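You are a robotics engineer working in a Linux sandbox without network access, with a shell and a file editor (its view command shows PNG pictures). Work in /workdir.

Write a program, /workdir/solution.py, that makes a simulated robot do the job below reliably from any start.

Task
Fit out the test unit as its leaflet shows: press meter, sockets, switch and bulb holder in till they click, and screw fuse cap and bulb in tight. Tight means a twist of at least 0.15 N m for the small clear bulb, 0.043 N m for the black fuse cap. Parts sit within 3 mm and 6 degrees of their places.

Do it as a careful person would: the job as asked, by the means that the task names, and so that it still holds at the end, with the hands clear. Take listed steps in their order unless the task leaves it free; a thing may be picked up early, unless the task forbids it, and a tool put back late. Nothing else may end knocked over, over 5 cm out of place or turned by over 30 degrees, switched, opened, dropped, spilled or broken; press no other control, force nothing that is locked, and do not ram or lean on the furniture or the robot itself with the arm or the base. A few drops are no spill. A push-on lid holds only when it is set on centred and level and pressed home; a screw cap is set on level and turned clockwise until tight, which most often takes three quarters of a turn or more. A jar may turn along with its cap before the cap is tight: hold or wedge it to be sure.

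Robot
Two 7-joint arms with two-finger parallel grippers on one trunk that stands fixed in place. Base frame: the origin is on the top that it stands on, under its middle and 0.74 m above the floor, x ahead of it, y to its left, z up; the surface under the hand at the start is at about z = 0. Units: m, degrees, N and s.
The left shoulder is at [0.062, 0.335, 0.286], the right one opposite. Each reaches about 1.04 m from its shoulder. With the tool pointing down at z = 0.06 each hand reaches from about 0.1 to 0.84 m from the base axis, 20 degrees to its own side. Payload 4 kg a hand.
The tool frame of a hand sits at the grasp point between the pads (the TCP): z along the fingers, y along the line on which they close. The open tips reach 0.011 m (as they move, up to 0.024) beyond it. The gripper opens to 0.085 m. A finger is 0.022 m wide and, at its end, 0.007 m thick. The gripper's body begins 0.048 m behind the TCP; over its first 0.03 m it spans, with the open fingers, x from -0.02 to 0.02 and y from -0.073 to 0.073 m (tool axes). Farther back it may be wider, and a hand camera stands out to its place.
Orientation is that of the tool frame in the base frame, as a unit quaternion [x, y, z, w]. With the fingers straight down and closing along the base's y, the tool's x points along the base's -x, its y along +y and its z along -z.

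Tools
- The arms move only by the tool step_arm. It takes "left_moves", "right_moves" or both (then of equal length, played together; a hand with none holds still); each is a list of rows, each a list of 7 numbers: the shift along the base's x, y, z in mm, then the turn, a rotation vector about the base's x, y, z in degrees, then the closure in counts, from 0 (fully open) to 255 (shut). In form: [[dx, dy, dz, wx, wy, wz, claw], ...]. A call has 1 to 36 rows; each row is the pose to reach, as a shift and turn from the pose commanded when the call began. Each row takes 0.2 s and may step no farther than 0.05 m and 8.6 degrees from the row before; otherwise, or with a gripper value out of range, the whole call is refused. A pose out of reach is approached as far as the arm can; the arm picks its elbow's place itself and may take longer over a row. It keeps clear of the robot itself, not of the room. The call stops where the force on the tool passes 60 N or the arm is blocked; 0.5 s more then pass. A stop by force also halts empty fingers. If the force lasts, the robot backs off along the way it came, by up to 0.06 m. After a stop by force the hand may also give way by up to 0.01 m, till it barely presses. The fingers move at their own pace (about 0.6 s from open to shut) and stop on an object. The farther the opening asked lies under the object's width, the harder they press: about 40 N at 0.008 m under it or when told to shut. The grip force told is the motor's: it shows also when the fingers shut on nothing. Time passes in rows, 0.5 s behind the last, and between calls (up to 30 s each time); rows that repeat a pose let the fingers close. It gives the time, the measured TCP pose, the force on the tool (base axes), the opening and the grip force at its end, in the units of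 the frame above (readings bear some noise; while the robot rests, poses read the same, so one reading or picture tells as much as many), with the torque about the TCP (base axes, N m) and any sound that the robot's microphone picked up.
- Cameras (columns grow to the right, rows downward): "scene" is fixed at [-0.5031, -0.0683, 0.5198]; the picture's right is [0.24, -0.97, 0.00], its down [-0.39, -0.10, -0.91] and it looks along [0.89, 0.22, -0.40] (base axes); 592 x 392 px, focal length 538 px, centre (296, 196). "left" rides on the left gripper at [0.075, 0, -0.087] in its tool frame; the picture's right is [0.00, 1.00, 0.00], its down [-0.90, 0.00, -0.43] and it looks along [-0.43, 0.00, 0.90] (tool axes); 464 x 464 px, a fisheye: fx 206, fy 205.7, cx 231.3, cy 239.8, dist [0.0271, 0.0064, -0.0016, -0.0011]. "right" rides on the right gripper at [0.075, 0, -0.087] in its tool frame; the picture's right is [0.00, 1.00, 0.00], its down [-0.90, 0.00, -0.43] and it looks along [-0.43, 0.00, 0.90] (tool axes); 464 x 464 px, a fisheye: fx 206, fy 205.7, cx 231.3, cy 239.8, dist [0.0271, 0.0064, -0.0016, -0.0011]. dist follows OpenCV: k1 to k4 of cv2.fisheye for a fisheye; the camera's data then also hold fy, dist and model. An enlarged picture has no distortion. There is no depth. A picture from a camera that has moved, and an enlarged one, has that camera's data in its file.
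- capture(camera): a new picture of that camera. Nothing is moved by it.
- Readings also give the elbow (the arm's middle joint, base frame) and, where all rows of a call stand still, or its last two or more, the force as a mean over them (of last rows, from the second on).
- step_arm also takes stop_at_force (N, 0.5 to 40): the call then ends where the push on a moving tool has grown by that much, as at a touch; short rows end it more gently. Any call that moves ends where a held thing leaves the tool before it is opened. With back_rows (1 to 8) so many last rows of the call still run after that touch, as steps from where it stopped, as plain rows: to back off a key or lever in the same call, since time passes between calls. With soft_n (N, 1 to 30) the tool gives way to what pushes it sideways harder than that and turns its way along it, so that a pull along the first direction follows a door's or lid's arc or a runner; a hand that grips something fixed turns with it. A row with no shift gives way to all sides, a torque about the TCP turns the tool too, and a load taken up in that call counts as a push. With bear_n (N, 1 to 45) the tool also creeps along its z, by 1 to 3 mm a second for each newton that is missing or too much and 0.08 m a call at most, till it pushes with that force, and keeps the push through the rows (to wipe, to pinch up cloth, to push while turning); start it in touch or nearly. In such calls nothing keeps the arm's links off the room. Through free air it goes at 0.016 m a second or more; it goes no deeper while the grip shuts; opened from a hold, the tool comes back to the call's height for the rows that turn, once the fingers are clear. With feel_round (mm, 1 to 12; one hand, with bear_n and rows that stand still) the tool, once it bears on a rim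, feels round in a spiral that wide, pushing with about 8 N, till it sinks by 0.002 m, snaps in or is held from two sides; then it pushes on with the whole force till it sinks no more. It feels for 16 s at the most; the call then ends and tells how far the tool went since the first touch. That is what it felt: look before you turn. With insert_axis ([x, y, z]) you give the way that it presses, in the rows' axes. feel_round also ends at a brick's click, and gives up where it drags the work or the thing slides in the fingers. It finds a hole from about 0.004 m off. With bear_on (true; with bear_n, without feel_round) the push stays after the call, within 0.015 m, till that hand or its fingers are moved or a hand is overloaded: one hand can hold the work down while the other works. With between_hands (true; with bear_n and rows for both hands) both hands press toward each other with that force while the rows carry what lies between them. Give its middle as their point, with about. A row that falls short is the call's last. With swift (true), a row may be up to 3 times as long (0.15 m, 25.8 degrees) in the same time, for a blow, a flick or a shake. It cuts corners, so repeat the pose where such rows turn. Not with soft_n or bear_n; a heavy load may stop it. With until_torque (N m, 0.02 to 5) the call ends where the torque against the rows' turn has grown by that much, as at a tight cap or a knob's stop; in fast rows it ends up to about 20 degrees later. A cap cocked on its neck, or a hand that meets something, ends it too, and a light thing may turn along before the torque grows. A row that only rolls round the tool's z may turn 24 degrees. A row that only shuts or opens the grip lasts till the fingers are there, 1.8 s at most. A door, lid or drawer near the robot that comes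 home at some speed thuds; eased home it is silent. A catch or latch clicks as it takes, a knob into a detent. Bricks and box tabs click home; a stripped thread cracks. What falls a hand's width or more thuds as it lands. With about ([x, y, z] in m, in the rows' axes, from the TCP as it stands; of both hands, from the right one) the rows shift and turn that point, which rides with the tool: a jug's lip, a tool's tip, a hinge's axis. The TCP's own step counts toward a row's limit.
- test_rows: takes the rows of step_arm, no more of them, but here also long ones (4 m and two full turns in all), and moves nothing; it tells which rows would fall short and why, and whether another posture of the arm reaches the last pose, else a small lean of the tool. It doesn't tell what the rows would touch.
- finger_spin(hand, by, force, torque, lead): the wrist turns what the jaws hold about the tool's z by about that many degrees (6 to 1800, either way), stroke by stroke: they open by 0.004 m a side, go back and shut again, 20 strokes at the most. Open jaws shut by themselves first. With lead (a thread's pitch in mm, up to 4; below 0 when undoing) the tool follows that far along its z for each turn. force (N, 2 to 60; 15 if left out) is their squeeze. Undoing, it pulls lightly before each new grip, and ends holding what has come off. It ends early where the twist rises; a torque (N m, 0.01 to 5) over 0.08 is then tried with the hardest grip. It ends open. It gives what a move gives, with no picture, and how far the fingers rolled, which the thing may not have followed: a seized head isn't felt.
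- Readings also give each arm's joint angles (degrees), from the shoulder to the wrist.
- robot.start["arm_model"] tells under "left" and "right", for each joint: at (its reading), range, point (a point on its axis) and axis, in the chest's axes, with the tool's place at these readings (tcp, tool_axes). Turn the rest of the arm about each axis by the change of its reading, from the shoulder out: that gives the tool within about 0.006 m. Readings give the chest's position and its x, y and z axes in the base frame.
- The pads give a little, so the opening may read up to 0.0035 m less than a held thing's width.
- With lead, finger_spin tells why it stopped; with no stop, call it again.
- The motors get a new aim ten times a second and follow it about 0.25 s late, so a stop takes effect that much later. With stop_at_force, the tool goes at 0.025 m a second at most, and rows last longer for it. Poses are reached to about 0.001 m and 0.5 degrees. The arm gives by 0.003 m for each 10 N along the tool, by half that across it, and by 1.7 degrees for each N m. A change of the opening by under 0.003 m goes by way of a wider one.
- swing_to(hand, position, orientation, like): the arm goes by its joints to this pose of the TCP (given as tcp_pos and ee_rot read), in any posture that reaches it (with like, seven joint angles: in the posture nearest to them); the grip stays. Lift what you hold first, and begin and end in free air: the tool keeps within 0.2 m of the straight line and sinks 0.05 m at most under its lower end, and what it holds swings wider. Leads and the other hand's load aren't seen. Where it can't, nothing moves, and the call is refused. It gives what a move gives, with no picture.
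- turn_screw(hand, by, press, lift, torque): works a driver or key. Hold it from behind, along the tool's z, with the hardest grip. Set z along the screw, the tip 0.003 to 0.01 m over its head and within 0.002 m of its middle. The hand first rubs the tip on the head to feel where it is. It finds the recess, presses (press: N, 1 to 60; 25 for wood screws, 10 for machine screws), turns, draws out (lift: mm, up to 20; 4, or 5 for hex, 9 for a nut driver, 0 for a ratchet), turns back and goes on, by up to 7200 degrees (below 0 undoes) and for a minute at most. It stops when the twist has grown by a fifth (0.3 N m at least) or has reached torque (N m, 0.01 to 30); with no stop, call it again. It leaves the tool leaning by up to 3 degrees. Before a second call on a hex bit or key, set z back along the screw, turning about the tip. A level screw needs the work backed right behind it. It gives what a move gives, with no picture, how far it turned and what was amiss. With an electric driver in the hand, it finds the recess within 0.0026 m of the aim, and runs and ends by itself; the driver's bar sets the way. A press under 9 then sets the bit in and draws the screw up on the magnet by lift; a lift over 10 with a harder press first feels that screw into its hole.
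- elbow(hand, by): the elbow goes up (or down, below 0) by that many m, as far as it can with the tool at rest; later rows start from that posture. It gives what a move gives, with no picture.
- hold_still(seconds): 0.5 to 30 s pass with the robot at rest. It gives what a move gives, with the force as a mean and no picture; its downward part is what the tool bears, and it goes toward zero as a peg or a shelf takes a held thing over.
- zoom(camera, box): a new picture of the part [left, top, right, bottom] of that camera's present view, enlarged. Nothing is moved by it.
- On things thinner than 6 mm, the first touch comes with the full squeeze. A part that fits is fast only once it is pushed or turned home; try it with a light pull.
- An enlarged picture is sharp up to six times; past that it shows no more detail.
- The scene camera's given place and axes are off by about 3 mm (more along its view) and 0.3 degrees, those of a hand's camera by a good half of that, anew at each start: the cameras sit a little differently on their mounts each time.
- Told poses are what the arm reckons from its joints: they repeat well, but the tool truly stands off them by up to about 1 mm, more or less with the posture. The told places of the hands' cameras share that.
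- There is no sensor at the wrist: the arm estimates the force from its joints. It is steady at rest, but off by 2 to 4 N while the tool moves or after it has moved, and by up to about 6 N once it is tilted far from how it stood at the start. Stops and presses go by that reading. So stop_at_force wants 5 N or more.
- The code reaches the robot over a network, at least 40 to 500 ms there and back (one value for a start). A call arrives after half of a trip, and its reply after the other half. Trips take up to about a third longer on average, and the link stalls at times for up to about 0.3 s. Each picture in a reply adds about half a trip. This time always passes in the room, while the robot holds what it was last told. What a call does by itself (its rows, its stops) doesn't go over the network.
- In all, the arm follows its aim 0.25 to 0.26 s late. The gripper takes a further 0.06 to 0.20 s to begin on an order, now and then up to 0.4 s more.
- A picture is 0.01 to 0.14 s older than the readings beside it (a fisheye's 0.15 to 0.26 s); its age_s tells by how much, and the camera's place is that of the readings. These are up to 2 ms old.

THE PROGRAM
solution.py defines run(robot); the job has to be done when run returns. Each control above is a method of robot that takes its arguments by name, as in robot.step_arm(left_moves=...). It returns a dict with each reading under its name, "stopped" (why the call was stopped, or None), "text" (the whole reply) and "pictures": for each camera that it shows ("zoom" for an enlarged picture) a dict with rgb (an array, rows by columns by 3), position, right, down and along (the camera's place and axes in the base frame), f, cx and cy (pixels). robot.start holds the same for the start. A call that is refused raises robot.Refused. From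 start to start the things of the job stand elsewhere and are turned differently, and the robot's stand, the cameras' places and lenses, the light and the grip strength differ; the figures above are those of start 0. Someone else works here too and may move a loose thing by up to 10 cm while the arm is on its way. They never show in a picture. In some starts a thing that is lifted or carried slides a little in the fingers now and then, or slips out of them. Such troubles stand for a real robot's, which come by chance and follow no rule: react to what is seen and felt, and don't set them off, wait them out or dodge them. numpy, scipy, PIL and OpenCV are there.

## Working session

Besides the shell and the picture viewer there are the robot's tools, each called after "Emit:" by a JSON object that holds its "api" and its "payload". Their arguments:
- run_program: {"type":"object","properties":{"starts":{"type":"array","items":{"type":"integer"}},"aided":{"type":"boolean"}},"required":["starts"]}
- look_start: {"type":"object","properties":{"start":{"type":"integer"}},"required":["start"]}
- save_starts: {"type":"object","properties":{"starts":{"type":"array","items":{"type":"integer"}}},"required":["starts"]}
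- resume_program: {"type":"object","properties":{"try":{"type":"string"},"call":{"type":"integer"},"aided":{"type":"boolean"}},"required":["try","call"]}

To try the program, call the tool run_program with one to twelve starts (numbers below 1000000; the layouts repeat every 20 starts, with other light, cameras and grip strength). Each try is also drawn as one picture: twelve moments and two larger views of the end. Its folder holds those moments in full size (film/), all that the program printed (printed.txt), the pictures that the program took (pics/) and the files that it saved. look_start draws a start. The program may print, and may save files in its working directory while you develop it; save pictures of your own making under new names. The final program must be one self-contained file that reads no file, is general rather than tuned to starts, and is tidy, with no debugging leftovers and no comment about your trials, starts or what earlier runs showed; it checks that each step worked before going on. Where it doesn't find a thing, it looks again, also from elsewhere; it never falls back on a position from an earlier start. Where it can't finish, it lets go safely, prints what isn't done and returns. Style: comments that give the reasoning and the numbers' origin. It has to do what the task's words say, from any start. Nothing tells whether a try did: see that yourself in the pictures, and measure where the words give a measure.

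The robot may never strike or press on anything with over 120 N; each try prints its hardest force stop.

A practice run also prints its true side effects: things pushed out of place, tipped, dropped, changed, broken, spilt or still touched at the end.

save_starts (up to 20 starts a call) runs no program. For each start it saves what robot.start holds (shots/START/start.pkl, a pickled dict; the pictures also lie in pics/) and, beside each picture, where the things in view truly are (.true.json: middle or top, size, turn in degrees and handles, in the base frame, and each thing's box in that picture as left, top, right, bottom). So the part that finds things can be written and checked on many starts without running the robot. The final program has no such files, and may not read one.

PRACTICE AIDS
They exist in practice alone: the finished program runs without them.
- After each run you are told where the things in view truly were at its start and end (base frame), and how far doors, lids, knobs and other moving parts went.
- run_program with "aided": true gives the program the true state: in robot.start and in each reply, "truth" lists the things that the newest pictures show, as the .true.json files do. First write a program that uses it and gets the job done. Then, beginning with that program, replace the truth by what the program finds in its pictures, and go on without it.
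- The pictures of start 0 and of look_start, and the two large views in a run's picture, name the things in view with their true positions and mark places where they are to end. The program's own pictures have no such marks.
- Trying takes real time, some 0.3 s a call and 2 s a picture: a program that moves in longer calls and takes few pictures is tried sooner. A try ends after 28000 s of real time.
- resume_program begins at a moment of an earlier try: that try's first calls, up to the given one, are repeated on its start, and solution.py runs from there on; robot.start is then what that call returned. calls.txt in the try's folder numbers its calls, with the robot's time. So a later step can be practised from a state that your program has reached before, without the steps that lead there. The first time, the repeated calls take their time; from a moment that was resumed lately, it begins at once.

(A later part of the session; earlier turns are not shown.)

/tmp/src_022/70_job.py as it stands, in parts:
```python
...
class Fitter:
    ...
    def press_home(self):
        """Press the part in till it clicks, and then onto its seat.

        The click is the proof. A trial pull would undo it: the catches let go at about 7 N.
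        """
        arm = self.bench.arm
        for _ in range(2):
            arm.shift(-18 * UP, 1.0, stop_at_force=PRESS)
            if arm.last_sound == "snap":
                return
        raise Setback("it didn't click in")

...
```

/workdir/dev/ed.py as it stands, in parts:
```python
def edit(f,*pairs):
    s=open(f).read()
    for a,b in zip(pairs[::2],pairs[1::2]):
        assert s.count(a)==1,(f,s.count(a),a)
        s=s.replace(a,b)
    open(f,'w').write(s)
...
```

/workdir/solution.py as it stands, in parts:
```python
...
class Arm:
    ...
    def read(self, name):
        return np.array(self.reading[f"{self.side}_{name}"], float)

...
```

```bash
cd /workdir && cat src/40_arm.py src/60_plan.py
```

```text
# ------------------------------------------------------------------------------------------- arms

def camera_pose(picture):
    axes = np.column_stack([picture["right"], picture["down"], picture["along"]])
    return moved(np.eye(4), np.r_[1000 * np.array(picture["position"]),
                                  Rotation.from_matrix(axes).as_rotvec(degrees=True)])


class Arm:
    """One arm with its gripper and camera.

    held: what it carries, posed in the tool frame.
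    aim: the commanded tool pose, from which rows count. The true one scatters round it by 0.4 mm.
    last_sound: "snap" if catches were last heard to take, "pop" if they were heard to let go.
    """

    def __init__(self, robot, side):
        self.robot, self.side, self.reading = robot, side, robot.start
        self.closure, self.held, self.aim, self.last_sound = 0, None, self.pose, None
        left = side == "left"
        self.shoulder = np.array([60, 330 if left else -330, 285.8])
        # The signs that turn the joints' readings into the angles used here, alike for both arms.
        self.senses = np.array([-1, 1, 1, 1, 1, 1, 1] if left else [1, 1, -1, 1, -1, 1, -1])
        # Ready, the hand is over the middle of the table and above the leaflet. Parked, the arm
        # stands upright on its column, where the other one passes under it.
        self.ready = np.array([-35 if left else 50, 19, 0, 79, 0, 82, 0])
        self.parked = np.array([5 if left else 50, -12, 0, 22, 0, 105, 0])
        self.hub = self.frames(self.ready)[-1]
        self.lens = robot.start["pictures"][side]
        self.told_mount = self.mount = inv(self.pose) @ camera_pose(self.lens)
        self.gains = self.white_balance()

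    def read(self, name):
        return np.array(self.reading[f"{self.side}_{name}"], float)

    @property
    def pose(self):
        turn = Rotation.from_quat(self.read("ee_rot")).as_rotvec(degrees=True)
        return moved(np.eye(4), np.r_[1000 * self.read("tcp_pos"), turn])

    @property
    def angles(self):
        return self.read("joint angles") * self.senses

    @property
    def width(self):
        return 1000 * float(self.read("gripper_width"))

    @property
    def hand(self):
        return hand_model(round(self.width))

    @property
    def carried(self):
        """The hand and what it holds, posed in the tool frame."""
        return [self.hand, self.held] if self.held else [self.hand]

    def frames(self, angles):
        """The frames at shoulder, elbow, wrist and TCP, each with z along the next link."""
        upper = pose(*self.shoulder, angles[0], angles[1])
        fore = upper @ pose(0, 0, UPPER_ARM, angles[2], angles[3])
        wrist = fore @ pose(0, 0, FOREARM, angles[4], angles[5])
        return upper, fore, wrist, wrist @ pose(0, 0, WRIST, angles[6] + 180)

    def links(self, angles):
        return [link.at(frame) for link, frame in zip(LINKS, self.frames(angles))]

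    def body(self):
        return [each.at(self.pose @ each.pose) for each in self.carried] + self.links(self.angles)

    def angles_for(self, where, passing=False):
        """The joint angles for a tool pose with the elbow up; None near a limit or singularity.

        In passing, the arm may come nearer to these than where it is to work.
        """
        slack = 5 * passing
        wrist = where[:3, 3] - WRIST * where[:3, 2] - self.shoulder
        span = norm(wrist)
        if not 258 - slack < span < 726 + slack:  # the elbow bent by 142 and by 18 degrees
            return None
        bend = np.arccos((span ** 2 - UPPER_ARM ** 2 - FOREARM ** 2) / (2 * UPPER_ARM * FOREARM))
        lean = np.arccos(wrist[2] / span) - np.arcsin(FOREARM * np.sin(bend) / span)
        heading, lean, bend = heading_of(wrist), np.degrees(lean), np.degrees(bend)
        rest = pose(yaw=heading, pitch=lean + bend)[:3, :3].T @ where[:3, :3]
        angles = np.array([heading, lean, 0, bend, heading_of(rest[:, 2]), tilt_of(rest),
                           -heading_of(rest[2])])
        fine = (abs(heading) < 150 + slack and lean > 5 - slack
                and abs(angles[4]) < 130 + slack and 10 - slack < angles[5] < 110 + slack)
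        return angles if fine else None

    def call(self, control, **arguments):
        try:
            return getattr(self.robot, control)(**arguments)
        except self.robot.Refused as refusal:
            raise Setback(f"{control} was refused: {refusal}") from refusal

    def act(self, control, **arguments):
        self.reading = self.call(control, **arguments)
        self.aim = self.pose
        self.last_sound = [self.last_sound, *re.findall(r"snap|pop", self.reading["text"])][-1]
        return self.reading

    def follow(self, poses, **options):
        """Go through the poses, one a row. Tells whether the arm got to the last of them."""
        for done in range(0, len(poses), 22):  # less than half a turn a call
            start, batch = self.aim, poses[done:done + 22]
            rows = [[*step_between(start, where).tolist(), self.closure] for where in batch]
            reply = self.act("step_arm", **{f"{self.side}_moves": rows}, **options)
            off = step_between(batch[-1], self.pose)
            if "on the row's line" in reply["text"]:
                way = unit_length(np.array(rows[-1][:3]))
                self.aim = shifted(batch[-1], way * (way @ off[:3]))
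            if reply["stopped"] or norm(off) > 6:
                return False
            # A little of each miss is believed, so that a lasting one wears off.
            self.aim = moved(batch[-1], 0.15 * off)
        return True

    def line(self, goal, stride=20.0, **options):
        step = step_between(self.aim, goal)
        rows = int(max(norm(step[:3]) / stride, norm(step[3:]) / 5)) + 1
        return self.follow([moved(self.aim, step * (k + 1) / rows) for k in range(rows)], **options)

    def shift(self, way, stride=10.0, **options):
        return self.line(shifted(self.aim, way), stride, **options)

    def set_opening(self, opening):
        closure = int(round(np.interp(opening, OPENINGS, COUNTS)))
        if closure != self.closure:
            self.closure = closure
            self.follow([self.aim] * 2)

    def rise(self):
        """Go up to where a swing is safe: it may sink by 50 mm, and the leaflet is 265 mm high."""
        self.shift(max(0, 350 - self.aim[2, 3]) * UP, 20)

    def swing(self, angles):
        """Go to a posture by the joints. Where no way is found at once, it is taken in parts."""
        for parts in (1, 2, 3):
            try:
                for stage in np.linspace(self.angles, angles, parts + 1)[1:]:
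                    goal = self.frames(stage)[-1]
                    self.act("swing_to", hand=self.side, position=(goal[:3, 3] / 1000).tolist(),
                             orientation=Rotation.from_matrix(goal[:3, :3]).as_quat().tolist(),
                             like=(stage * self.senses).tolist())
            except Setback:
                continue
            if norm(step_between(self.pose, goal)) < 20:
                return
            break
        raise Setback(f"the {self.side} arm didn't get where it was to swing")

    def raise_elbow(self):
        """The elbow drifts aside as the tool turns. This puts it back where it is planned for."""
        planned = self.angles_for(self.pose, passing=True)
        if planned is not None:
            off = self.frames(planned)[1][:3, 3] - self.frames(self.angles)[1][:3, 3]
            if norm(off) > 70:
                self.act("elbow", hand=self.side, by=float(off[2]) / 1000 + 0.02)

    def view(self, picture):
        return View(picture, camera_pose(picture) @ inv(self.told_mount) @ self.mount, self.gains)

    def wide_view(self):
        """The geometry of the whole picture that the camera would take now."""
        return View(self.lens, self.pose @ self.mount)

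    def capture(self):
        return self.view(self.call("capture", camera=self.side)["pictures"][self.side])

    def zoom(self, point, radius):
        """An enlarged picture of a ball around a point; six times at most, as more adds nothing."""
        wide = self.wide_view()
        ball = unit_length(np.array(list(itertools.product((-1, 0, 1), repeat=3))))
        pixels = wide.project(point + radius * ball)
        side = np.clip(np.ptp(pixels, axis=0).max(), wide.size[0] / 6, wide.size[0] / 2)
        corner = np.clip((pixels.min(0) + pixels.max(0) - side) / 2, 0, wide.size - side)
        frame = [int(edge) for edge in (*corner, *(corner + side))]
        return self.view(self.call("zoom", camera=self.side, box=frame)["pictures"]["zoom"])

    def white_balance(self):
        """The gains that undo the camera's colour cast, as the gripper's black palm shows it."""
        view = View(self.lens, self.mount)
        palm = np.stack(np.meshgrid(range(-8, 9), range(-15, 16), [-48]), -1)[:, :, 0]
        gains = np.add(BLACK, TOE) / (sample(view.rgb, view.project(palm)).mean((0, 1)) + TOE)
        return gains / gains.mean()

    def calibrate(self):
        """Find where the camera truly sits on the hand, from how it sees the open fingers."""
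        hand = self.pose
        view = self.zoom(hand[:3, 3], 56)
        # Behind the black fingers lies blue table or something light: pale blue stands for both.
        backdrop = [Thing("backdrop", [block(900, 900, (60, 70), PALE_BLUE)], hand)]
        model = Thing("fingers", fingers(self.width))
        match = max(
            (fit(model.at(hand @ pose(*offset)), view, backdrop, [4, 4, 4, 0, 0, 0],
                 (4, 3, 2, 1, 0.5), expected=hand)
             for offset in itertools.product((-2, 2), repeat=3)), key=lambda each: each.share)
        if match.share < 0.4:
            raise Setback(f"the {self.side} camera doesn't show its fingers")
        self.mount = inv(match.where) @ hand @ self.mount


def strain(angles):
    """How awkward a posture is: each term reaches 1 some way before its joint's limit."""
    return np.sum(((angles - [0, 45, 0, 85, 0, 60, 0]) / [120, 40, 90, 60, 100, 55, 100]) ** 4)


# --------------------------------------------------------------------------------------- planning

# hold: the tool's pose in the part's frame. square: whether the pads lie flat on its sides.
# shallow: whether only their tips do.
Grasp = namedtuple("Grasp", "hold width opening square shallow cost")
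# where: the part's pose. host: the thing in whose hole that is, if any. hover: the tool's pose in
# free air from which it gets there in a straight line.
Place = namedtuple("Place", "where host hover cost")
Move = namedtuple("Move", "part arm grasp source target")

MOST_ROLL = np.sin(np.radians(33))  # rolled farther, the hand's lower finger meets the table
MOST_EFFORT = 10000  # accesses worked out in one search for moves: about half a minute


def grasps(part, most=14, leans=range(-60, 61, 10)):
    """Ways to take hold of a part as it lies, plainest first, up to some cost.

    The fingers close square to the part's sides, or at a cost along any level line. The hand may
    lean in the plane of its pads, hold with their side or only their tips, and open less widely.
    """
    boxlike = len(part.handles[0].corners) == 8
    sides = [(part.pose @ pose(yaw=yaw))[:3, 1] for yaw in range(0, 360, 90 if boxlike else 15)]
    lines = [(heading_of(side) - 90, np.degrees(np.arcsin(side[2])), True)
             for side in sides if abs(side[2]) < MOST_ROLL]
    lines += [(heading, 0, False) for heading in range(0, 360, 15)
              if np.max(sides @ pose(yaw=heading)[:3, 1]) < 0.99]
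    options = []
    for style in itertools.product(lines, leans, (0, -4, 4, -8, 8), (False, True), (11, 6),
                                   (False, True)):
        (_, roll, square), lean, offset, shallow, play, spare = style
        cost = (abs(lean) / 15 + round(abs(roll) / 5) / 2 + (offset / 3.5) ** 2 + 2 * shallow
                + 2 * (play < 10) + 4 * spare + 6 * (not square))
        if cost < most:
            options.append((cost, style))
    for cost, ((heading, roll, square), lean, offset, shallow, play, spare) in sorted(options):
        handle = part.handles[spare]
        frame = pose(*apply(part.pose, handle.centre), heading, 0, roll)
        across = apply(inv(frame) @ part.pose, handle.corners)[:, 1]
        width = np.ptp(across) + 2 * handle.rounding
        depth = part.bite / (3 if shallow else 1) - np.interp(width, OPENINGS, TIPS)
        hand = (frame @ pose(0, (across.min() + across.max()) / 2, pitch=lean) @ DOWNWARD
                @ pose(offset, 0, depth))
        if width + play < OPENINGS[-1]:
            yield Grasp(inv(part.pose) @ hand, width, round(width + play), square, shallow, cost)


class Planner:
    """Chooses the next move that brings a part nearer to being fitted."""

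    def __init__(self, bench):
        self.bench = bench
        self.failed = []  # moves that have gone wrong
        self.awkward = []  # points from which a part couldn't be stood up
        self.no_exit = set()  # targets from which a part couldn't go on to its seat
        self.effort = 0  # how often the access to a grasp was worked out

    def access(self, arm, part, grasp, host=None, margin=2.0):
        """How an arm gets to and from a grasp on a part, as a Place; None if it can't."""
        bench, where = self.bench, part.pose @ grasp.hold
        angles = arm.angles_for(where)
        if angles is None or abs(angles[6]) > 135:
            return None
        self.effort += 1
        hand, held = hand_model(grasp.opening), part.at(inv(grasp.hold))
        others = bench.things(part, bench.table)
        # The fingers may come down on a host as the part ends its way into the hole.
        end = shifted(where, 7 * UP) if host else where
        if (hand.at(end).gap(others, margin) < margin
                or hand.at(where).gap([bench.table, part], 1.5) < 1.5):
            return None
        at_end = bench.clearance(arm, end, [hand], others)
        for way in [UP] if host else [UP, -where[:3, 2]]:
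            least = at_end
            for distance in range(15, 166, 15):
                if least < margin:
                    break
                hover = shifted(where, distance * way)
                least = min(least, bench.clearance(arm, hover, [hand], others))
                if hand.at(hover).gap([part], 1.5) < 1.5:
                    break
                if distance > 40 and bench.clearance(
                        arm, hover, [hand, held], bench.things(part) + [part]) >= FREE:
                    return Place(part.pose, host, hover, strain(angles) + 12 / least)
        return None

    def moves(self, part, choices, targets, margin):
        bench = self.bench
        verticals = np.reshape([where[2, :3] for where, _ in targets], (-1, 3))
        # A part that is held askew may turn in the fingers: it can only be set down as it was.
        alike = (verticals @ part.pose[2, :3] > 0.99) & np.equal([h for _, h in targets], None)
        limit = self.effort + MOST_EFFORT
        for grasp in itertools.takewhile(lambda _: self.effort < limit, choices):
            # At the target, too, the hand is to lean by little more than 60 degrees.
            _, rolled, pointing = (verticals @ grasp.hold[:3, :3]).T
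            fitting = (abs(rolled) < MOST_ROLL) & (pointing < -0.47) & (alike | grasp.square)
            suitable = list(itertools.compress(targets, fitting))
            for arm in bench.arms if suitable else ():
                source = self.access(arm, part, grasp, margin=margin)
                target = source and self.place(arm, part, grasp, suitable)
                if target:
                    yield Move(part, arm, grasp, source, target)

    def place(self, arm, part, grasp, targets):
        """The easiest of the targets, pairs of a pose and a host, to put a held part at."""
        def awkwardness(target):
            angles = arm.angles_for(target[0] @ grasp.hold)
            return np.inf if angles is None else strain(angles)

        targets = [target for target in targets if target[0].tobytes() not in self.no_exit]
        for where, host in sorted(targets, key=awkwardness)[:30]:
            place = self.access(arm, part.at(where), grasp, host)
            if not place:
                continue
            # A part is only stood where it can go straight to its seat from, with room to spare.
            if (host is self.bench.unit or tilt_of(where) > 10
                    or self.direct(part.at(where), margin=2.5, among=2)):
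                return place
            self.no_exit.add(where.tobytes())
        return None

    def best(self, moves, among):
        def cost(move):
            # What has gone wrong is tried in another way next time, if there is one.
            repeated = sum(norm(step_between(other.source.hover, move.source.hover)) < 25
                           for other in self.failed if other.arm is move.arm)
            return (move.grasp.cost + move.source.cost + move.target.cost + 2 * repeated
                    + 3 * (move.arm is not self.bench.arm))

        def passable(move):
            part, arm, grasp, source, target = move
            hand, held = hand_model(grasp.opening), part.at(inv(grasp.hold))
            return (self.bench.route(arm, arm.hub, source.hover, [hand]) is not None
                    and self.bench.route(arm, source.hover, target.hover, [hand, held]) is not None)

        return first(filter(passable, sorted(itertools.islice(moves, among), key=cost)))

    def spots(self, part):
        """For each arm, a few well spread points of the table in easy reach and with room."""
        bench = self.bench
        points = np.array(list(itertools.product(range(60, 660, 15), range(-400, 560, 15), [10.0])))
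        room = -bench.past_edge(points)
        for thing in bench.things(part, bench.table):
            for solid in thing.solids:
                room = np.minimum(room, solid.distance(apply(inv(thing.pose), points)))
        usable = room > part.radius + 5
        for arm in 3 * bench.arms:
            stretch = abs(norm(points[:, :2] - arm.shoulder[:2], axis=1) - 480)
            merit = np.minimum(room, 90) - 0.1 * stretch - 0.03 * norm(points - part.middle, axis=1)
            merit[~usable | (stretch > 200)] = -np.inf
            if np.isfinite(merit.max()):
                spot = points[merit.argmax()]
                usable &= norm(points - spot, axis=1) > 70
                yield spot

    def on_table(self, part, attitudes, level=0.0):
        return [(part.resting(pose(*spot, yaw) @ shifted(attitude, -attitude[:3, 3])
                              @ pose(*-part.centre), level), None)
                for spot in self.spots(part) for attitude in attitudes for yaw in range(0, 360, 30)]

    def upright_places(self, part):
        """Lists of targets at which a part can wait upright, the safer list first."""
        stand = self.bench.stand
        if part.nest is not None and stand.pose is not None:
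            yield [(stand.pose @ part.nest @ pose(yaw=yaw), stand) for yaw in range(0, 360, 15)]
        yield self.on_table(part, [np.eye(4)])

    def direct(self, part, margin=1.5, among=24):
        """The best move straight to the part's seat, with the hand along the part's axis."""
        if tilt_of(part.pose) > 10:
            return None
        unit = self.bench.unit
        targets = [(unit.pose @ part.perch @ pose(yaw=yaw), unit)
                   for yaw in range(0, 360, part.repeat)]
        # What is screwed in must be held on the axis about which the hand turns.
        choices = [grasp for grasp in grasps(part, 4, [0]) if not grasp.shallow and (
            not part.thread or norm(grasp.hold[:2, 3]) < 2 and tilt_of(grasp.hold) > 177)]
        return self.best(self.moves(part, choices, targets, margin), among)

    def aside(self, part, targets):
        """The best move to one of some targets, by any grasp, with a wide margin if possible."""
        return first(self.best(self.moves(part, grasps(part, most), targets, margin), 8)
                     for most, margin in ((8, 5), (14, 1.5)) if targets)

    def can_be_raised(self, part, targets):
        """Whether a part that lies on its side is easily stood up at any of some targets."""
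        choices = [grasp for grasp in grasps(part, 5.5, (-50, -40, 40, 50)) if grasp.shallow]
        return bool(self.best(self.moves(part, choices, targets, 8), 2))

    def shift(self, part):
        """A move that stands a part up in a free place, or else makes that easier next time."""
        def target_lists():
            if tilt_of(part.pose) < 10:
                yield from self.upright_places(part)
                return
            as_it_is = self.on_table(part, [part.pose])
            if tilt_of(part.pose) > 135:
                # Tipped by 70 degrees, a part that stood on its head sinks onto its side. It is
                # let go just above the table, since a pad's corner comes lower than the part.
                sides = [pose(pitch=110) @ pose(yaw=spin) for spin in (0, 90, 180, 270)]
                yield self.on_table(part, sides, 3.0)
            else:
                for upright in self.upright_places(part):
                    yield upright
                    yield [each for each in as_it_is
                           if self.can_be_raised(part.at(each[0]), upright)]
            self.awkward.append(part.middle)
            yield [each for each in as_it_is
                   if norm(part.at(each[0]).middle - self.awkward, axis=1).min() > 60]

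        self.no_exit.clear()
        return first(self.aside(part, targets) for targets in target_lists())

    def next_move(self, part):
        """A move of the part, or else of a neighbour that hems it in; None if there is neither."""
        gaps = {other: part.gap([other], 60) for other in self.bench.parts
                if other is not part and other.pose is not None}
        neighbours = [other for other in sorted(gaps, key=gaps.get) if gaps[other] < 60]
        return self.direct(part) or first(self.shift(each) for each in [part, *neighbours])
```

```bash
cd /workdir/src && python - <<'E'
exec(open('../dev/ed.py').read())
edit('70_job.py','The click is the proof. A trial pull would undo it: the catches let go at about 7 N.',
'The click is the proof. Even a light pull would undo it, as the catches hold only 7 N.')
E
cd /workdir && dev/build.sh && wc -l solution.py && awk 'length>100' solution.py; python -c "import solution; print('ok')"; grep -n -i "trial\|start [0-9]\|debug\|truth\|open(" solution.py; cp -r src /tmp/src_023
```

```text
1869 solution.py
1869 solution.py
ok
```

Emit:
{"api": "run_program", "payload": {"starts": [180,181,182,183,184,185,186,187,188,189,190,191]}}

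```text
start 180: the program ran to its end; ended at 757 s after 271 calls; force stops 0; side effects: none; picture: runs/023_start180/film.png
truly, at the start (base frame, m): panel meter middle [0.497, 0.392, 0.015], turned -175.0 degrees; black socket module middle [0.2, 0.288, 0.015], turned -51.0 degrees; white socket module middle [0.45, 0.286, 0.015], turned -108.0 degrees; red switch module middle [0.187, 0.059, 0.013], turned 111.0 degrees; black fuse cap middle [0.206, -0.162, 0.017], turned -82.0 degrees; white bulb holder middle [0.15, 0.22, 0.019], turned -45.0 degrees; small clear bulb middle [0.104, 0.074, 0.037], turned 65.0 degrees; test unit leaflet middle [0.457, -0.015, 0.133], turned -134.0 degrees; bulb stand middle [0.21, -0.03, 0.013], turned -135.0 degrees
truly, at the end (base frame, m): panel meter middle [0.39, 0.187, 0.051], turned -135.0 degrees; black socket module middle [0.352, 0.245, 0.051], turned 45.0 degrees; white socket module middle [0.311, 0.204, 0.051], turned -135.0 degrees; red switch module middle [0.276, 0.168, 0.055], turned -135.0 degrees; black fuse cap middle [0.248, 0.141, 0.057], turned -21.0 degrees; white bulb holder middle [0.311, 0.11, 0.063], turned -45.0 degrees; small clear bulb middle [0.311, 0.11, 0.097], turned 49.0 degrees; test unit leaflet middle [0.457, -0.015, 0.133], turned -134.0 degrees; bulb stand middle [0.21, -0.03, 0.013], turned -135.0 degrees
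meter: it slipped out of the fingers
All parts are fitted.

start 181: the program ran to its end; ended at 644 s after 230 calls; force stops 0; side effects: none; picture: runs/023_start181/film.png
truly, at the start (base frame, m): panel meter middle [0.418, 0.176, 0.015], turned -50.0 degrees; black socket module middle [0.187, 0.228, 0.015], turned -9.0 degrees; white socket module middle [0.368, 0.24, 0.015], turned -18.0 degrees; red switch module middle [0.153, -0.06, 0.013], turned 171.0 degrees; black fuse cap middle [0.339, -0.02, 0.017], turned -57.0 degrees; white bulb holder middle [0.113, 0.007, 0.019], turned -10.0 degrees; small clear bulb middle [0.221, -0.162, 0.037], turned -170.0 degrees; test unit leaflet middle [0.471, -0.114, 0.133], turned -135.0 degrees; bulb stand middle [0.175, -0.136, 0.013], turned -135.0 degrees
truly, at the end (base frame, m): panel meter middle [0.355, 0.081, 0.051], turned -135.0 degrees; black socket module middle [0.317, 0.139, 0.051], turned 45.0 degrees; white socket module middle [0.276, 0.098, 0.051], turned 45.0 degrees; red switch module middle [0.24, 0.062, 0.055], turned -134.0 degrees; black fuse cap middle [0.213, 0.035, 0.057], turned -104.0 degrees; white bulb holder middle [0.276, 0.004, 0.063], turned 45.0 degrees; small clear bulb middle [0.276, 0.004, 0.097], turned -171.0 degrees; test unit leaflet middle [0.471, -0.114, 0.133], turned -135.0 degrees
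All parts are fitted.

start 182: the program ran to its end; ended at 593 s after 234 calls; force stops 0; side effects: none; picture: runs/023_start182/film.png
truly, at the start (base frame, m): panel meter middle [0.364, 0.392, 0.015], turned 127.0 degrees; black socket module middle [0.476, 0.311, 0.015], turned -85.0 degrees; white socket module middle [0.191, 0.144, 0.015], turned 174.0 degrees; red switch module middle [0.351, 0.039, 0.013], turned -52.0 degrees; black fuse cap middle [0.366, -0.079, 0.017], turned 45.0 degrees; white bulb holder middle [0.169, 0.079, 0.019], turned -174.0 degrees; small clear bulb middle [0.293, 0.001, 0.037], turned -173.0 degrees; bulb stand middle [0.42, -0.023, 0.013], turned -90.0 degrees; test unit leaflet middle [0.614, 0.202, 0.133], turned -90.0 degrees
truly, at the end (base frame, m): panel meter middle [0.394, 0.258, 0.051], turned -90.0 degrees; black socket module middle [0.326, 0.272, 0.051], turned -90.0 degrees; white socket module middle [0.326, 0.214, 0.051], turned 90.0 degrees; red switch module middle [0.326, 0.164, 0.055], turned -90.0 degrees; black fuse cap middle [0.326, 0.125, 0.057], turned 96.0 degrees; white bulb holder middle [0.392, 0.148, 0.063], turned -180.0 degrees; small clear bulb middle [0.392, 0.148, 0.097], turned 157.0 degrees; bulb stand middle [0.42, -0.023, 0.013], turned -90.0 degrees; test unit leaflet middle [0.614, 0.202, 0.133], turned -90.0 degrees
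All parts are fitted.

start 183: the program ran to its end; ended at 654 s after 268 calls; force stops 0; side effects: none; picture: runs/023_start183/film.png
truly, at the start (base frame, m): panel meter middle [0.424, 0.505, 0.015], turned -103.0 degrees; black socket module middle [0.511, 0.266, 0.015], turned 56.0 degrees; white socket module middle [0.599, 0.332, 0.015], turned -113.0 degrees; red switch module middle [0.077, 0.07, 0.013], turned 110.0 degrees; black fuse cap middle [0.272, 0.031, 0.017], turned 95.0 degrees; white bulb holder middle [0.097, 0.202, 0.019], turned -85.0 degrees; small clear bulb middle [0.125, 0.125, 0.037], turned -70.0 degrees; test unit leaflet middle [0.506, 0.016, 0.133], turned -134.0 degrees; bulb stand middle [0.21, -0.03, 0.013], turned -135.0 degrees
truly, at the end (base frame, m): panel meter middle [0.39, 0.187, 0.051], turned -135.0 degrees; black socket module middle [0.352, 0.245, 0.051], turned 45.0 degrees; white socket module middle [0.311, 0.204, 0.051], turned -135.0 degrees; red switch module middle [0.276, 0.168, 0.055], turned -135.0 degrees; black fuse cap middle [0.248, 0.141, 0.057], turned -25.0 degrees; white bulb holder middle [0.311, 0.11, 0.063], turned -45.0 degrees; small clear bulb middle [0.311, 0.11, 0.097], turned -101.0 degrees; test unit leaflet middle [0.506, 0.016, 0.133], turned -134.0 degrees; bulb stand middle [0.21, -0.03, 0.013], turned -135.0 degrees
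All parts are fitted.

start 184: the program ran to its end; ended at 653 s after 264 calls; force stops 0; side effects: none; picture: runs/023_start184/film.png
truly, at the start (base frame, m): panel meter middle [0.263, 0.221, 0.015], turned 125.0 degrees; black socket module middle [0.379, 0.346, 0.015], turned 56.0 degrees; white socket module middle [0.383, 0.186, 0.015], turned -157.0 degrees; red switch module middle [0.036, -0.157, 0.013], turned 96.0 degrees; black fuse cap middle [0.149, -0.082, 0.017], turned 125.0 degrees; white bulb holder middle [0.228, -0.126, 0.019], turned -103.0 degrees; small clear bulb middle [0.324, -0.061, 0.037], turned 12.0 degrees; test unit leaflet middle [0.435, -0.15, 0.133], turned -135.0 degrees; bulb stand middle [0.139, -0.172, 0.013], turned -135.0 degrees
truly, at the end (base frame, m): panel meter middle [0.32, 0.045, 0.051], turned -135.0 degrees; black socket module middle [0.281, 0.103, 0.051], turned 45.0 degrees; white socket module middle [0.24, 0.062, 0.051], turned -135.0 degrees; red switch module middle [0.205, 0.027, 0.055], turned 45.0 degrees; black fuse cap middle [0.177, -0.001, 0.057], turned 153.0 degrees; white bulb holder middle [0.24, -0.031, 0.063], turned -44.0 degrees; small clear bulb middle [0.24, -0.031, 0.097], turned -1.0 degrees; test unit leaflet middle [0.435, -0.15, 0.133], turned -135.0 degrees
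switch: it is no longer where it was seen
All parts are fitted.

start 185: the program ran to its end; ended at 875 s after 335 calls; force stops 0; side effects: none; picture: runs/023_start185/film.png
truly, at the start (base frame, m): panel meter middle [0.409, 0.279, 0.015], turned -118.0 degrees; black socket module middle [0.272, 0.326, 0.015], turned -109.0 degrees; white socket module middle [0.237, 0.26, 0.015], turned -103.0 degrees; red switch module middle [0.456, 0.089, 0.013], turned 140.0 degrees; black fuse cap middle [0.24, 0.077, 0.017], turned -46.0 degrees; white bulb holder middle [0.464, -0.261, 0.019], turned -134.0 degrees; small clear bulb middle [0.406, -0.046, 0.019], turned -99.0 degrees; bulb stand middle [0.42, -0.123, 0.013], turned -90.0 degrees; test unit leaflet middle [0.597, 0.053, 0.133], turned -86.0 degrees
truly, at the end (base frame, m): panel meter middle [0.394, 0.158, 0.051], turned -90.0 degrees; black socket module middle [0.326, 0.172, 0.051], turned -90.0 degrees; white socket module middle [0.326, 0.114, 0.051], turned -90.0 degrees; red switch module middle [0.326, 0.064, 0.055], turned -90.0 degrees; black fuse cap middle [0.326, 0.025, 0.057], turned -10.0 degrees; white bulb holder middle [0.392, 0.048, 0.063], turned -90.0 degrees; small clear bulb middle [0.392, 0.048, 0.097], turned -164.0 degrees; test unit leaflet middle [0.597, 0.053, 0.133], turned -86.0 degrees; bulb stand middle [0.42, -0.123, 0.013], turned -90.0 degrees
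meter: it is no longer where it was seen
bulb holder: it has slid in the fingers
All parts are fitted.

start 186: the program ran to its end; ended at 802 s after 274 calls; force stops 0; side effects: none; picture: runs/023_start186/film.png
truly, at the start (base frame, m): panel meter middle [0.394, 0.014, 0.015], turned -118.0 degrees; black socket module middle [0.497, 0.28, 0.015], turned 60.0 degrees; white socket module middle [0.565, 0.197, 0.015], turned -138.0 degrees; red switch module middle [0.287, 0.212, 0.013], turned 90.0 degrees; black fuse cap middle [0.151, -0.046, 0.017], turned -62.0 degrees; white bulb holder middle [0.154, 0.077, 0.019], turned -132.0 degrees; small clear bulb middle [0.216, 0.218, 0.037], turned 44.0 degrees; test unit leaflet middle [0.508, -0.075, 0.133], turned -136.0 degrees; bulb stand middle [0.21, -0.101, 0.013], turned -135.0 degrees
truly, at the end (base frame, m): panel meter middle [0.39, 0.116, 0.051], turned -135.0 degrees; black socket module middle [0.352, 0.174, 0.051], turned 45.0 degrees; white socket module middle [0.311, 0.133, 0.051], turned -135.0 degrees; red switch module middle [0.276, 0.098, 0.055], turned 44.0 degrees; black fuse cap middle [0.248, 0.07, 0.057], turned -45.0 degrees; white bulb holder middle [0.311, 0.04, 0.063], turned 135.0 degrees; small clear bulb middle [0.311, 0.04, 0.097], turned 29.0 degrees; test unit leaflet middle [0.508, -0.075, 0.133], turned -136.0 degrees; bulb stand middle [0.21, -0.101, 0.013], turned -135.0 degrees
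bulb holder: it is no longer where it was seen
All parts are fitted.

start 187: the program ran to its end; ended at 749 s after 286 calls; force stops 0; side effects: none; picture: runs/023_start187/film.png
truly, at the start (base frame, m): panel meter middle [0.365, 0.388, 0.015], turned 100.0 degrees; black socket module middle [0.251, 0.253, 0.015], turned -27.0 degrees; white socket module middle [0.529, 0.405, 0.015], turned 172.0 degrees; red switch module middle [0.082, -0.027, 0.013], turned -166.0 degrees; black fuse cap middle [0.157, 0.069, 0.017], turned 138.0 degrees; white bulb holder middle [0.217, 0.024, 0.019], turned 161.0 degrees; small clear bulb middle [0.11, 0.135, 0.037], turned -137.0 degrees; test unit leaflet middle [0.466, 0.003, 0.133], turned -140.0 degrees; bulb stand middle [0.175, -0.066, 0.013], turned -135.0 degrees
truly, at the end (base frame, m): panel meter middle [0.355, 0.151, 0.051], turned -135.0 degrees; black socket module middle [0.317, 0.209, 0.051], turned 45.0 degrees; white socket module middle [0.276, 0.168, 0.051], turned 45.0 degrees; red switch module middle [0.24, 0.133, 0.055], turned -136.0 degrees; black fuse cap middle [0.213, 0.105, 0.057], turned -144.0 degrees; white bulb holder middle [0.276, 0.075, 0.063], turned -134.0 degrees; small clear bulb middle [0.276, 0.075, 0.097], turned -167.0 degrees; test unit leaflet middle [0.466, 0.003, 0.133], turned -140.0 degrees; bulb stand middle [0.175, -0.066, 0.013], turned -135.0 degrees
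black socket: it is no longer where it was seen
All parts are fitted.

start 188: the program ran to its end; ended at 773 s after 277 calls; force stops 0; side effects: none; picture: runs/023_start188/film.png
truly, at the start (base frame, m): panel meter middle [0.381, 0.441, 0.015], turned 171.0 degrees; black socket module middle [0.266, 0.276, 0.015], turned -2.0 degrees; white socket module middle [0.171, 0.242, 0.015], turned -57.0 degrees; red switch module middle [0.525, -0.087, 0.013], turned 80.0 degrees; black fuse cap middle [0.354, -0.003, 0.017], turned 111.0 degrees; white bulb holder middle [0.209, 0.022, 0.019], turned 5.0 degrees; small clear bulb middle [0.321, 0.071, 0.037], turned 163.0 degrees; bulb stand middle [0.42, -0.023, 0.013], turned -90.0 degrees; test unit leaflet middle [0.573, 0.209, 0.133], turned -92.0 degrees
truly, at the end (base frame, m): panel meter middle [0.394, 0.258, 0.051], turned -90.0 degrees; black socket module middle [0.326, 0.272, 0.051], turned 90.0 degrees; white socket module middle [0.326, 0.214, 0.051], turned -90.0 degrees; red switch module middle [0.326, 0.164, 0.055], turned 89.0 degrees; black fuse cap middle [0.326, 0.125, 0.057], turned 155.0 degrees; white bulb holder middle [0.392, 0.148, 0.063], turned 0.0 degrees; small clear bulb middle [0.392, 0.148, 0.097], turned 14.0 degrees; bulb stand middle [0.42, -0.023, 0.013], turned -90.0 degrees; test unit leaflet middle [0.573, 0.209, 0.133], turned -92.0 degrees
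All parts are fitted.

start 189: the program ran to its end; ended at 669 s after 239 calls; force stops 0; side effects: none; picture: runs/023_start189/film.png
truly, at the start (base frame, m): panel meter middle [0.405, 0.268, 0.015], turned 73.0 degrees; black socket module middle [0.534, 0.318, 0.015], turned -111.0 degrees; white socket module middle [0.49, 0.213, 0.015], turned -173.0 degrees; red switch module middle [0.249, 0.281, 0.013], turned 136.0 degrees; black fuse cap middle [0.126, 0.062, 0.017], turned -94.0 degrees; white bulb holder middle [0.159, 0.011, 0.019], turned -137.0 degrees; small clear bulb middle [0.158, -0.202, 0.037], turned 120.0 degrees; test unit leaflet middle [0.474, -0.09, 0.133], turned -131.0 degrees; bulb stand middle [0.21, -0.101, 0.013], turned -135.0 degrees
truly, at the end (base frame, m): panel meter middle [0.39, 0.116, 0.051], turned -135.0 degrees; black socket module middle [0.352, 0.174, 0.051], turned -135.0 degrees; white socket module middle [0.311, 0.133, 0.051], turned -135.0 degrees; red switch module middle [0.276, 0.097, 0.055], turned 45.0 degrees; black fuse cap middle [0.248, 0.07, 0.057], turned -121.0 degrees; white bulb holder middle [0.311, 0.04, 0.063], turned 135.0 degrees; small clear bulb middle [0.311, 0.04, 0.097], turned 35.0 degrees; test unit leaflet middle [0.474, -0.09, 0.133], turned -131.0 degrees; bulb stand middle [0.21, -0.101, 0.013], turned -135.0 degrees
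All parts are fitted.

start 190: the program ran to its end; ended at 752 s after 303 calls; force stops 0; side effects: none; picture: runs/023_start190/film.png
truly, at the start (base frame, m): panel meter middle [0.46, 0.362, 0.015], turned -4.0 degrees; black socket module middle [0.568, 0.254, 0.015], turned -72.0 degrees; white socket module middle [0.295, 0.345, 0.015], turned -179.0 degrees; red switch module middle [0.146, -0.193, 0.013], turned 84.0 degrees; black fuse cap middle [0.223, 0.26, 0.017], turned -103.0 degrees; white bulb holder middle [0.275, -0.035, 0.019], turned 178.0 degrees; small clear bulb middle [0.147, 0.239, 0.037], turned 47.0 degrees; test unit leaflet middle [0.434, -0.084, 0.133], turned -136.0 degrees; bulb stand middle [0.139, -0.101, 0.013], turned -135.0 degrees
truly, at the end (base frame, m): panel meter middle [0.32, 0.116, 0.051], turned -135.0 degrees; black socket module middle [0.281, 0.174, 0.051], turned -135.0 degrees; white socket module middle [0.24, 0.133, 0.051], turned -135.0 degrees; red switch module middle [0.205, 0.098, 0.055], turned 45.0 degrees; black fuse cap middle [0.177, 0.07, 0.057], turned -72.0 degrees; white bulb holder middle [0.24, 0.04, 0.063], turned 135.0 degrees; small clear bulb middle [0.24, 0.04, 0.097], turned 124.0 degrees; test unit leaflet middle [0.434, -0.084, 0.133], turned -136.0 degrees
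All parts are fitted.

start 191: the program ran to its end; ended at 666 s after 231 calls; force stops 0; side effects: none; picture: runs/023_start191/film.png
truly, at the start (base frame, m): panel meter middle [0.212, 0.201, 0.015], turned -43.0 degrees; black socket module middle [0.374, 0.264, 0.015], turned -90.0 degrees; white socket module middle [0.458, 0.247, 0.015], turned -161.0 degrees; red switch module middle [0.373, -0.24, 0.013], turned -139.0 degrees; black fuse cap middle [0.399, -0.195, 0.017], turned 170.0 degrees; white bulb holder middle [0.184, 0.051, 0.019], turned 39.0 degrees; small clear bulb middle [0.24, -0.072, 0.037], turned 37.0 degrees; test unit leaflet middle [0.614, 0.102, 0.133], turned -90.0 degrees; bulb stand middle [0.42, -0.123, 0.013], turned -90.0 degrees
truly, at the end (base frame, m): panel meter middle [0.394, 0.158, 0.051], turned -90.0 degrees; black socket module middle [0.326, 0.172, 0.051], turned -90.0 degrees; white socket module middle [0.326, 0.114, 0.051], turned -90.0 degrees; red switch module middle [0.326, 0.064, 0.055], turned -90.0 degrees; black fuse cap middle [0.326, 0.025, 0.057], turned 128.0 degrees; white bulb holder middle [0.392, 0.048, 0.063], turned 0.0 degrees; small clear bulb middle [0.392, 0.048, 0.097], turned -22.0 degrees; bulb stand middle [0.42, -0.123, 0.013], turned -90.0 degrees; test unit leaflet middle [0.614, 0.102, 0.133], turned -90.0 degrees
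meter: it is no longer where it was seen
All parts are fitted.
```

View /workdir/runs/023_start185/film.png

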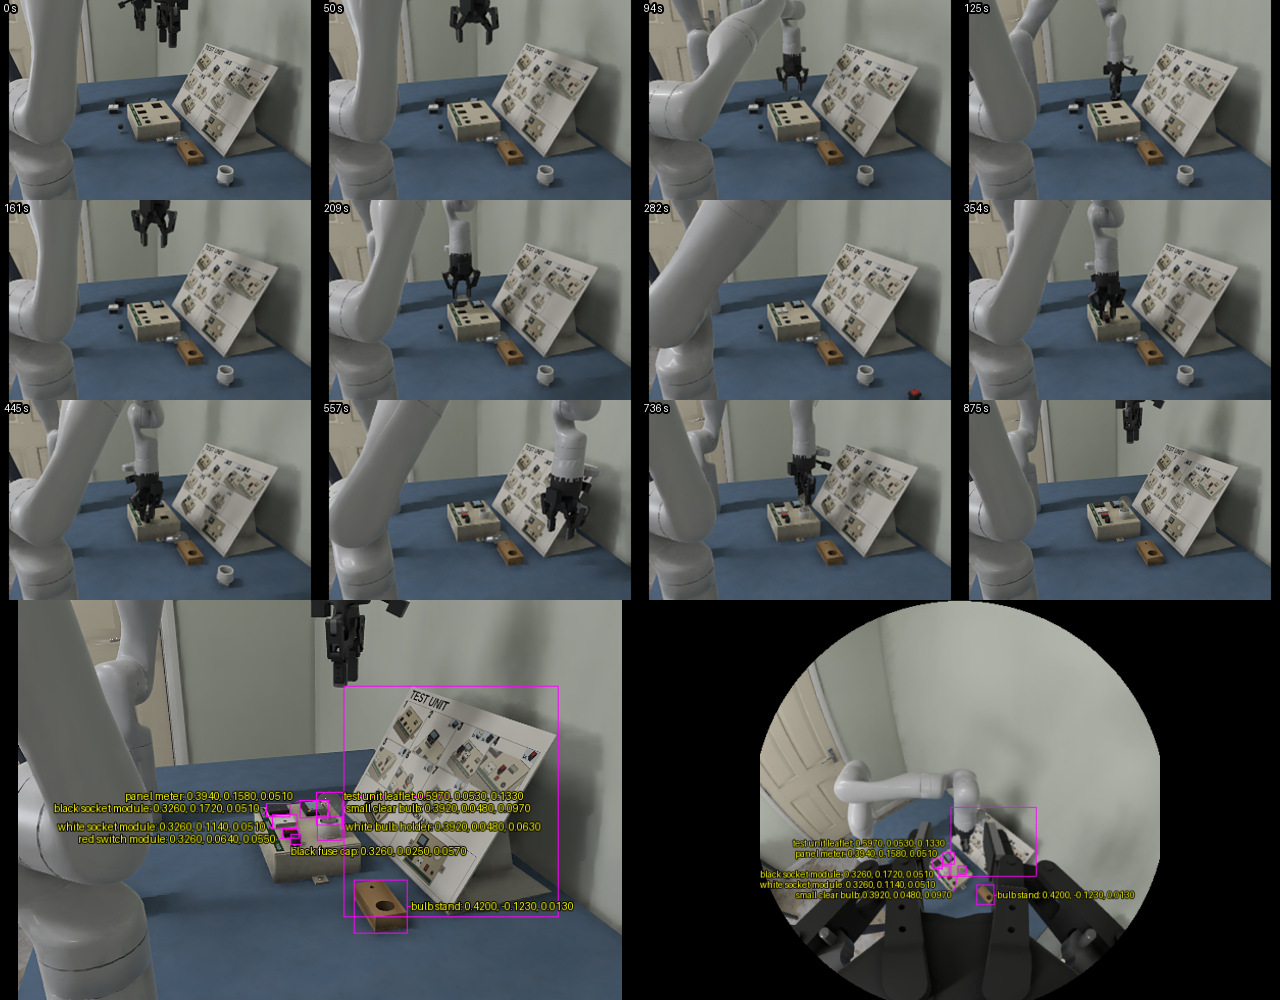

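```bash
cd /workdir; ls runs/023_start185 runs/023_start185/film; tail -30 runs/023_start185/calls.txt | cut -c1-250
```

```text
runs/023_start185:
calls.txt
film
film.png
pics
printed.txt
solution.py

runs/023_start185/film:
00_0s.png
01_50s.png
02_94s.png
03_125s.png
04_161s.png
05_209s.png
06_282s.png
07_354s.png
08_445s.png
09_557s.png
10_736s.png
11_875s.png
306 736.2 s step_arm
307 737.3 s step_arm
308 745.5 s finger_spin
309 750.6 s step_arm
310 751.7 s step_arm
311 760.0 s finger_spin
312 765.1 s step_arm
313 766.4 s step_arm
314 774.6 s finger_spin
315 779.7 s step_arm
316 780.8 s step_arm
317 789.0 s finger_spin
318 794.1 s step_arm
319 795.3 s step_arm
320 803.6 s finger_spin
321 808.7 s step_arm
322 810.0 s step_arm
323 818.2 s finger_spin
324 823.3 s step_arm
325 824.4 s step_arm
326 832.6 s finger_spin
327 837.7 s step_arm
328 838.9 s step_arm
329 853.6 s finger_spin
330 857.1 s step_arm
331 869.0 s finger_spin
332 871.7 s step_arm
333 871.9 s zoom
334 872.3 s zoom
335 874.6 s step_arm
```

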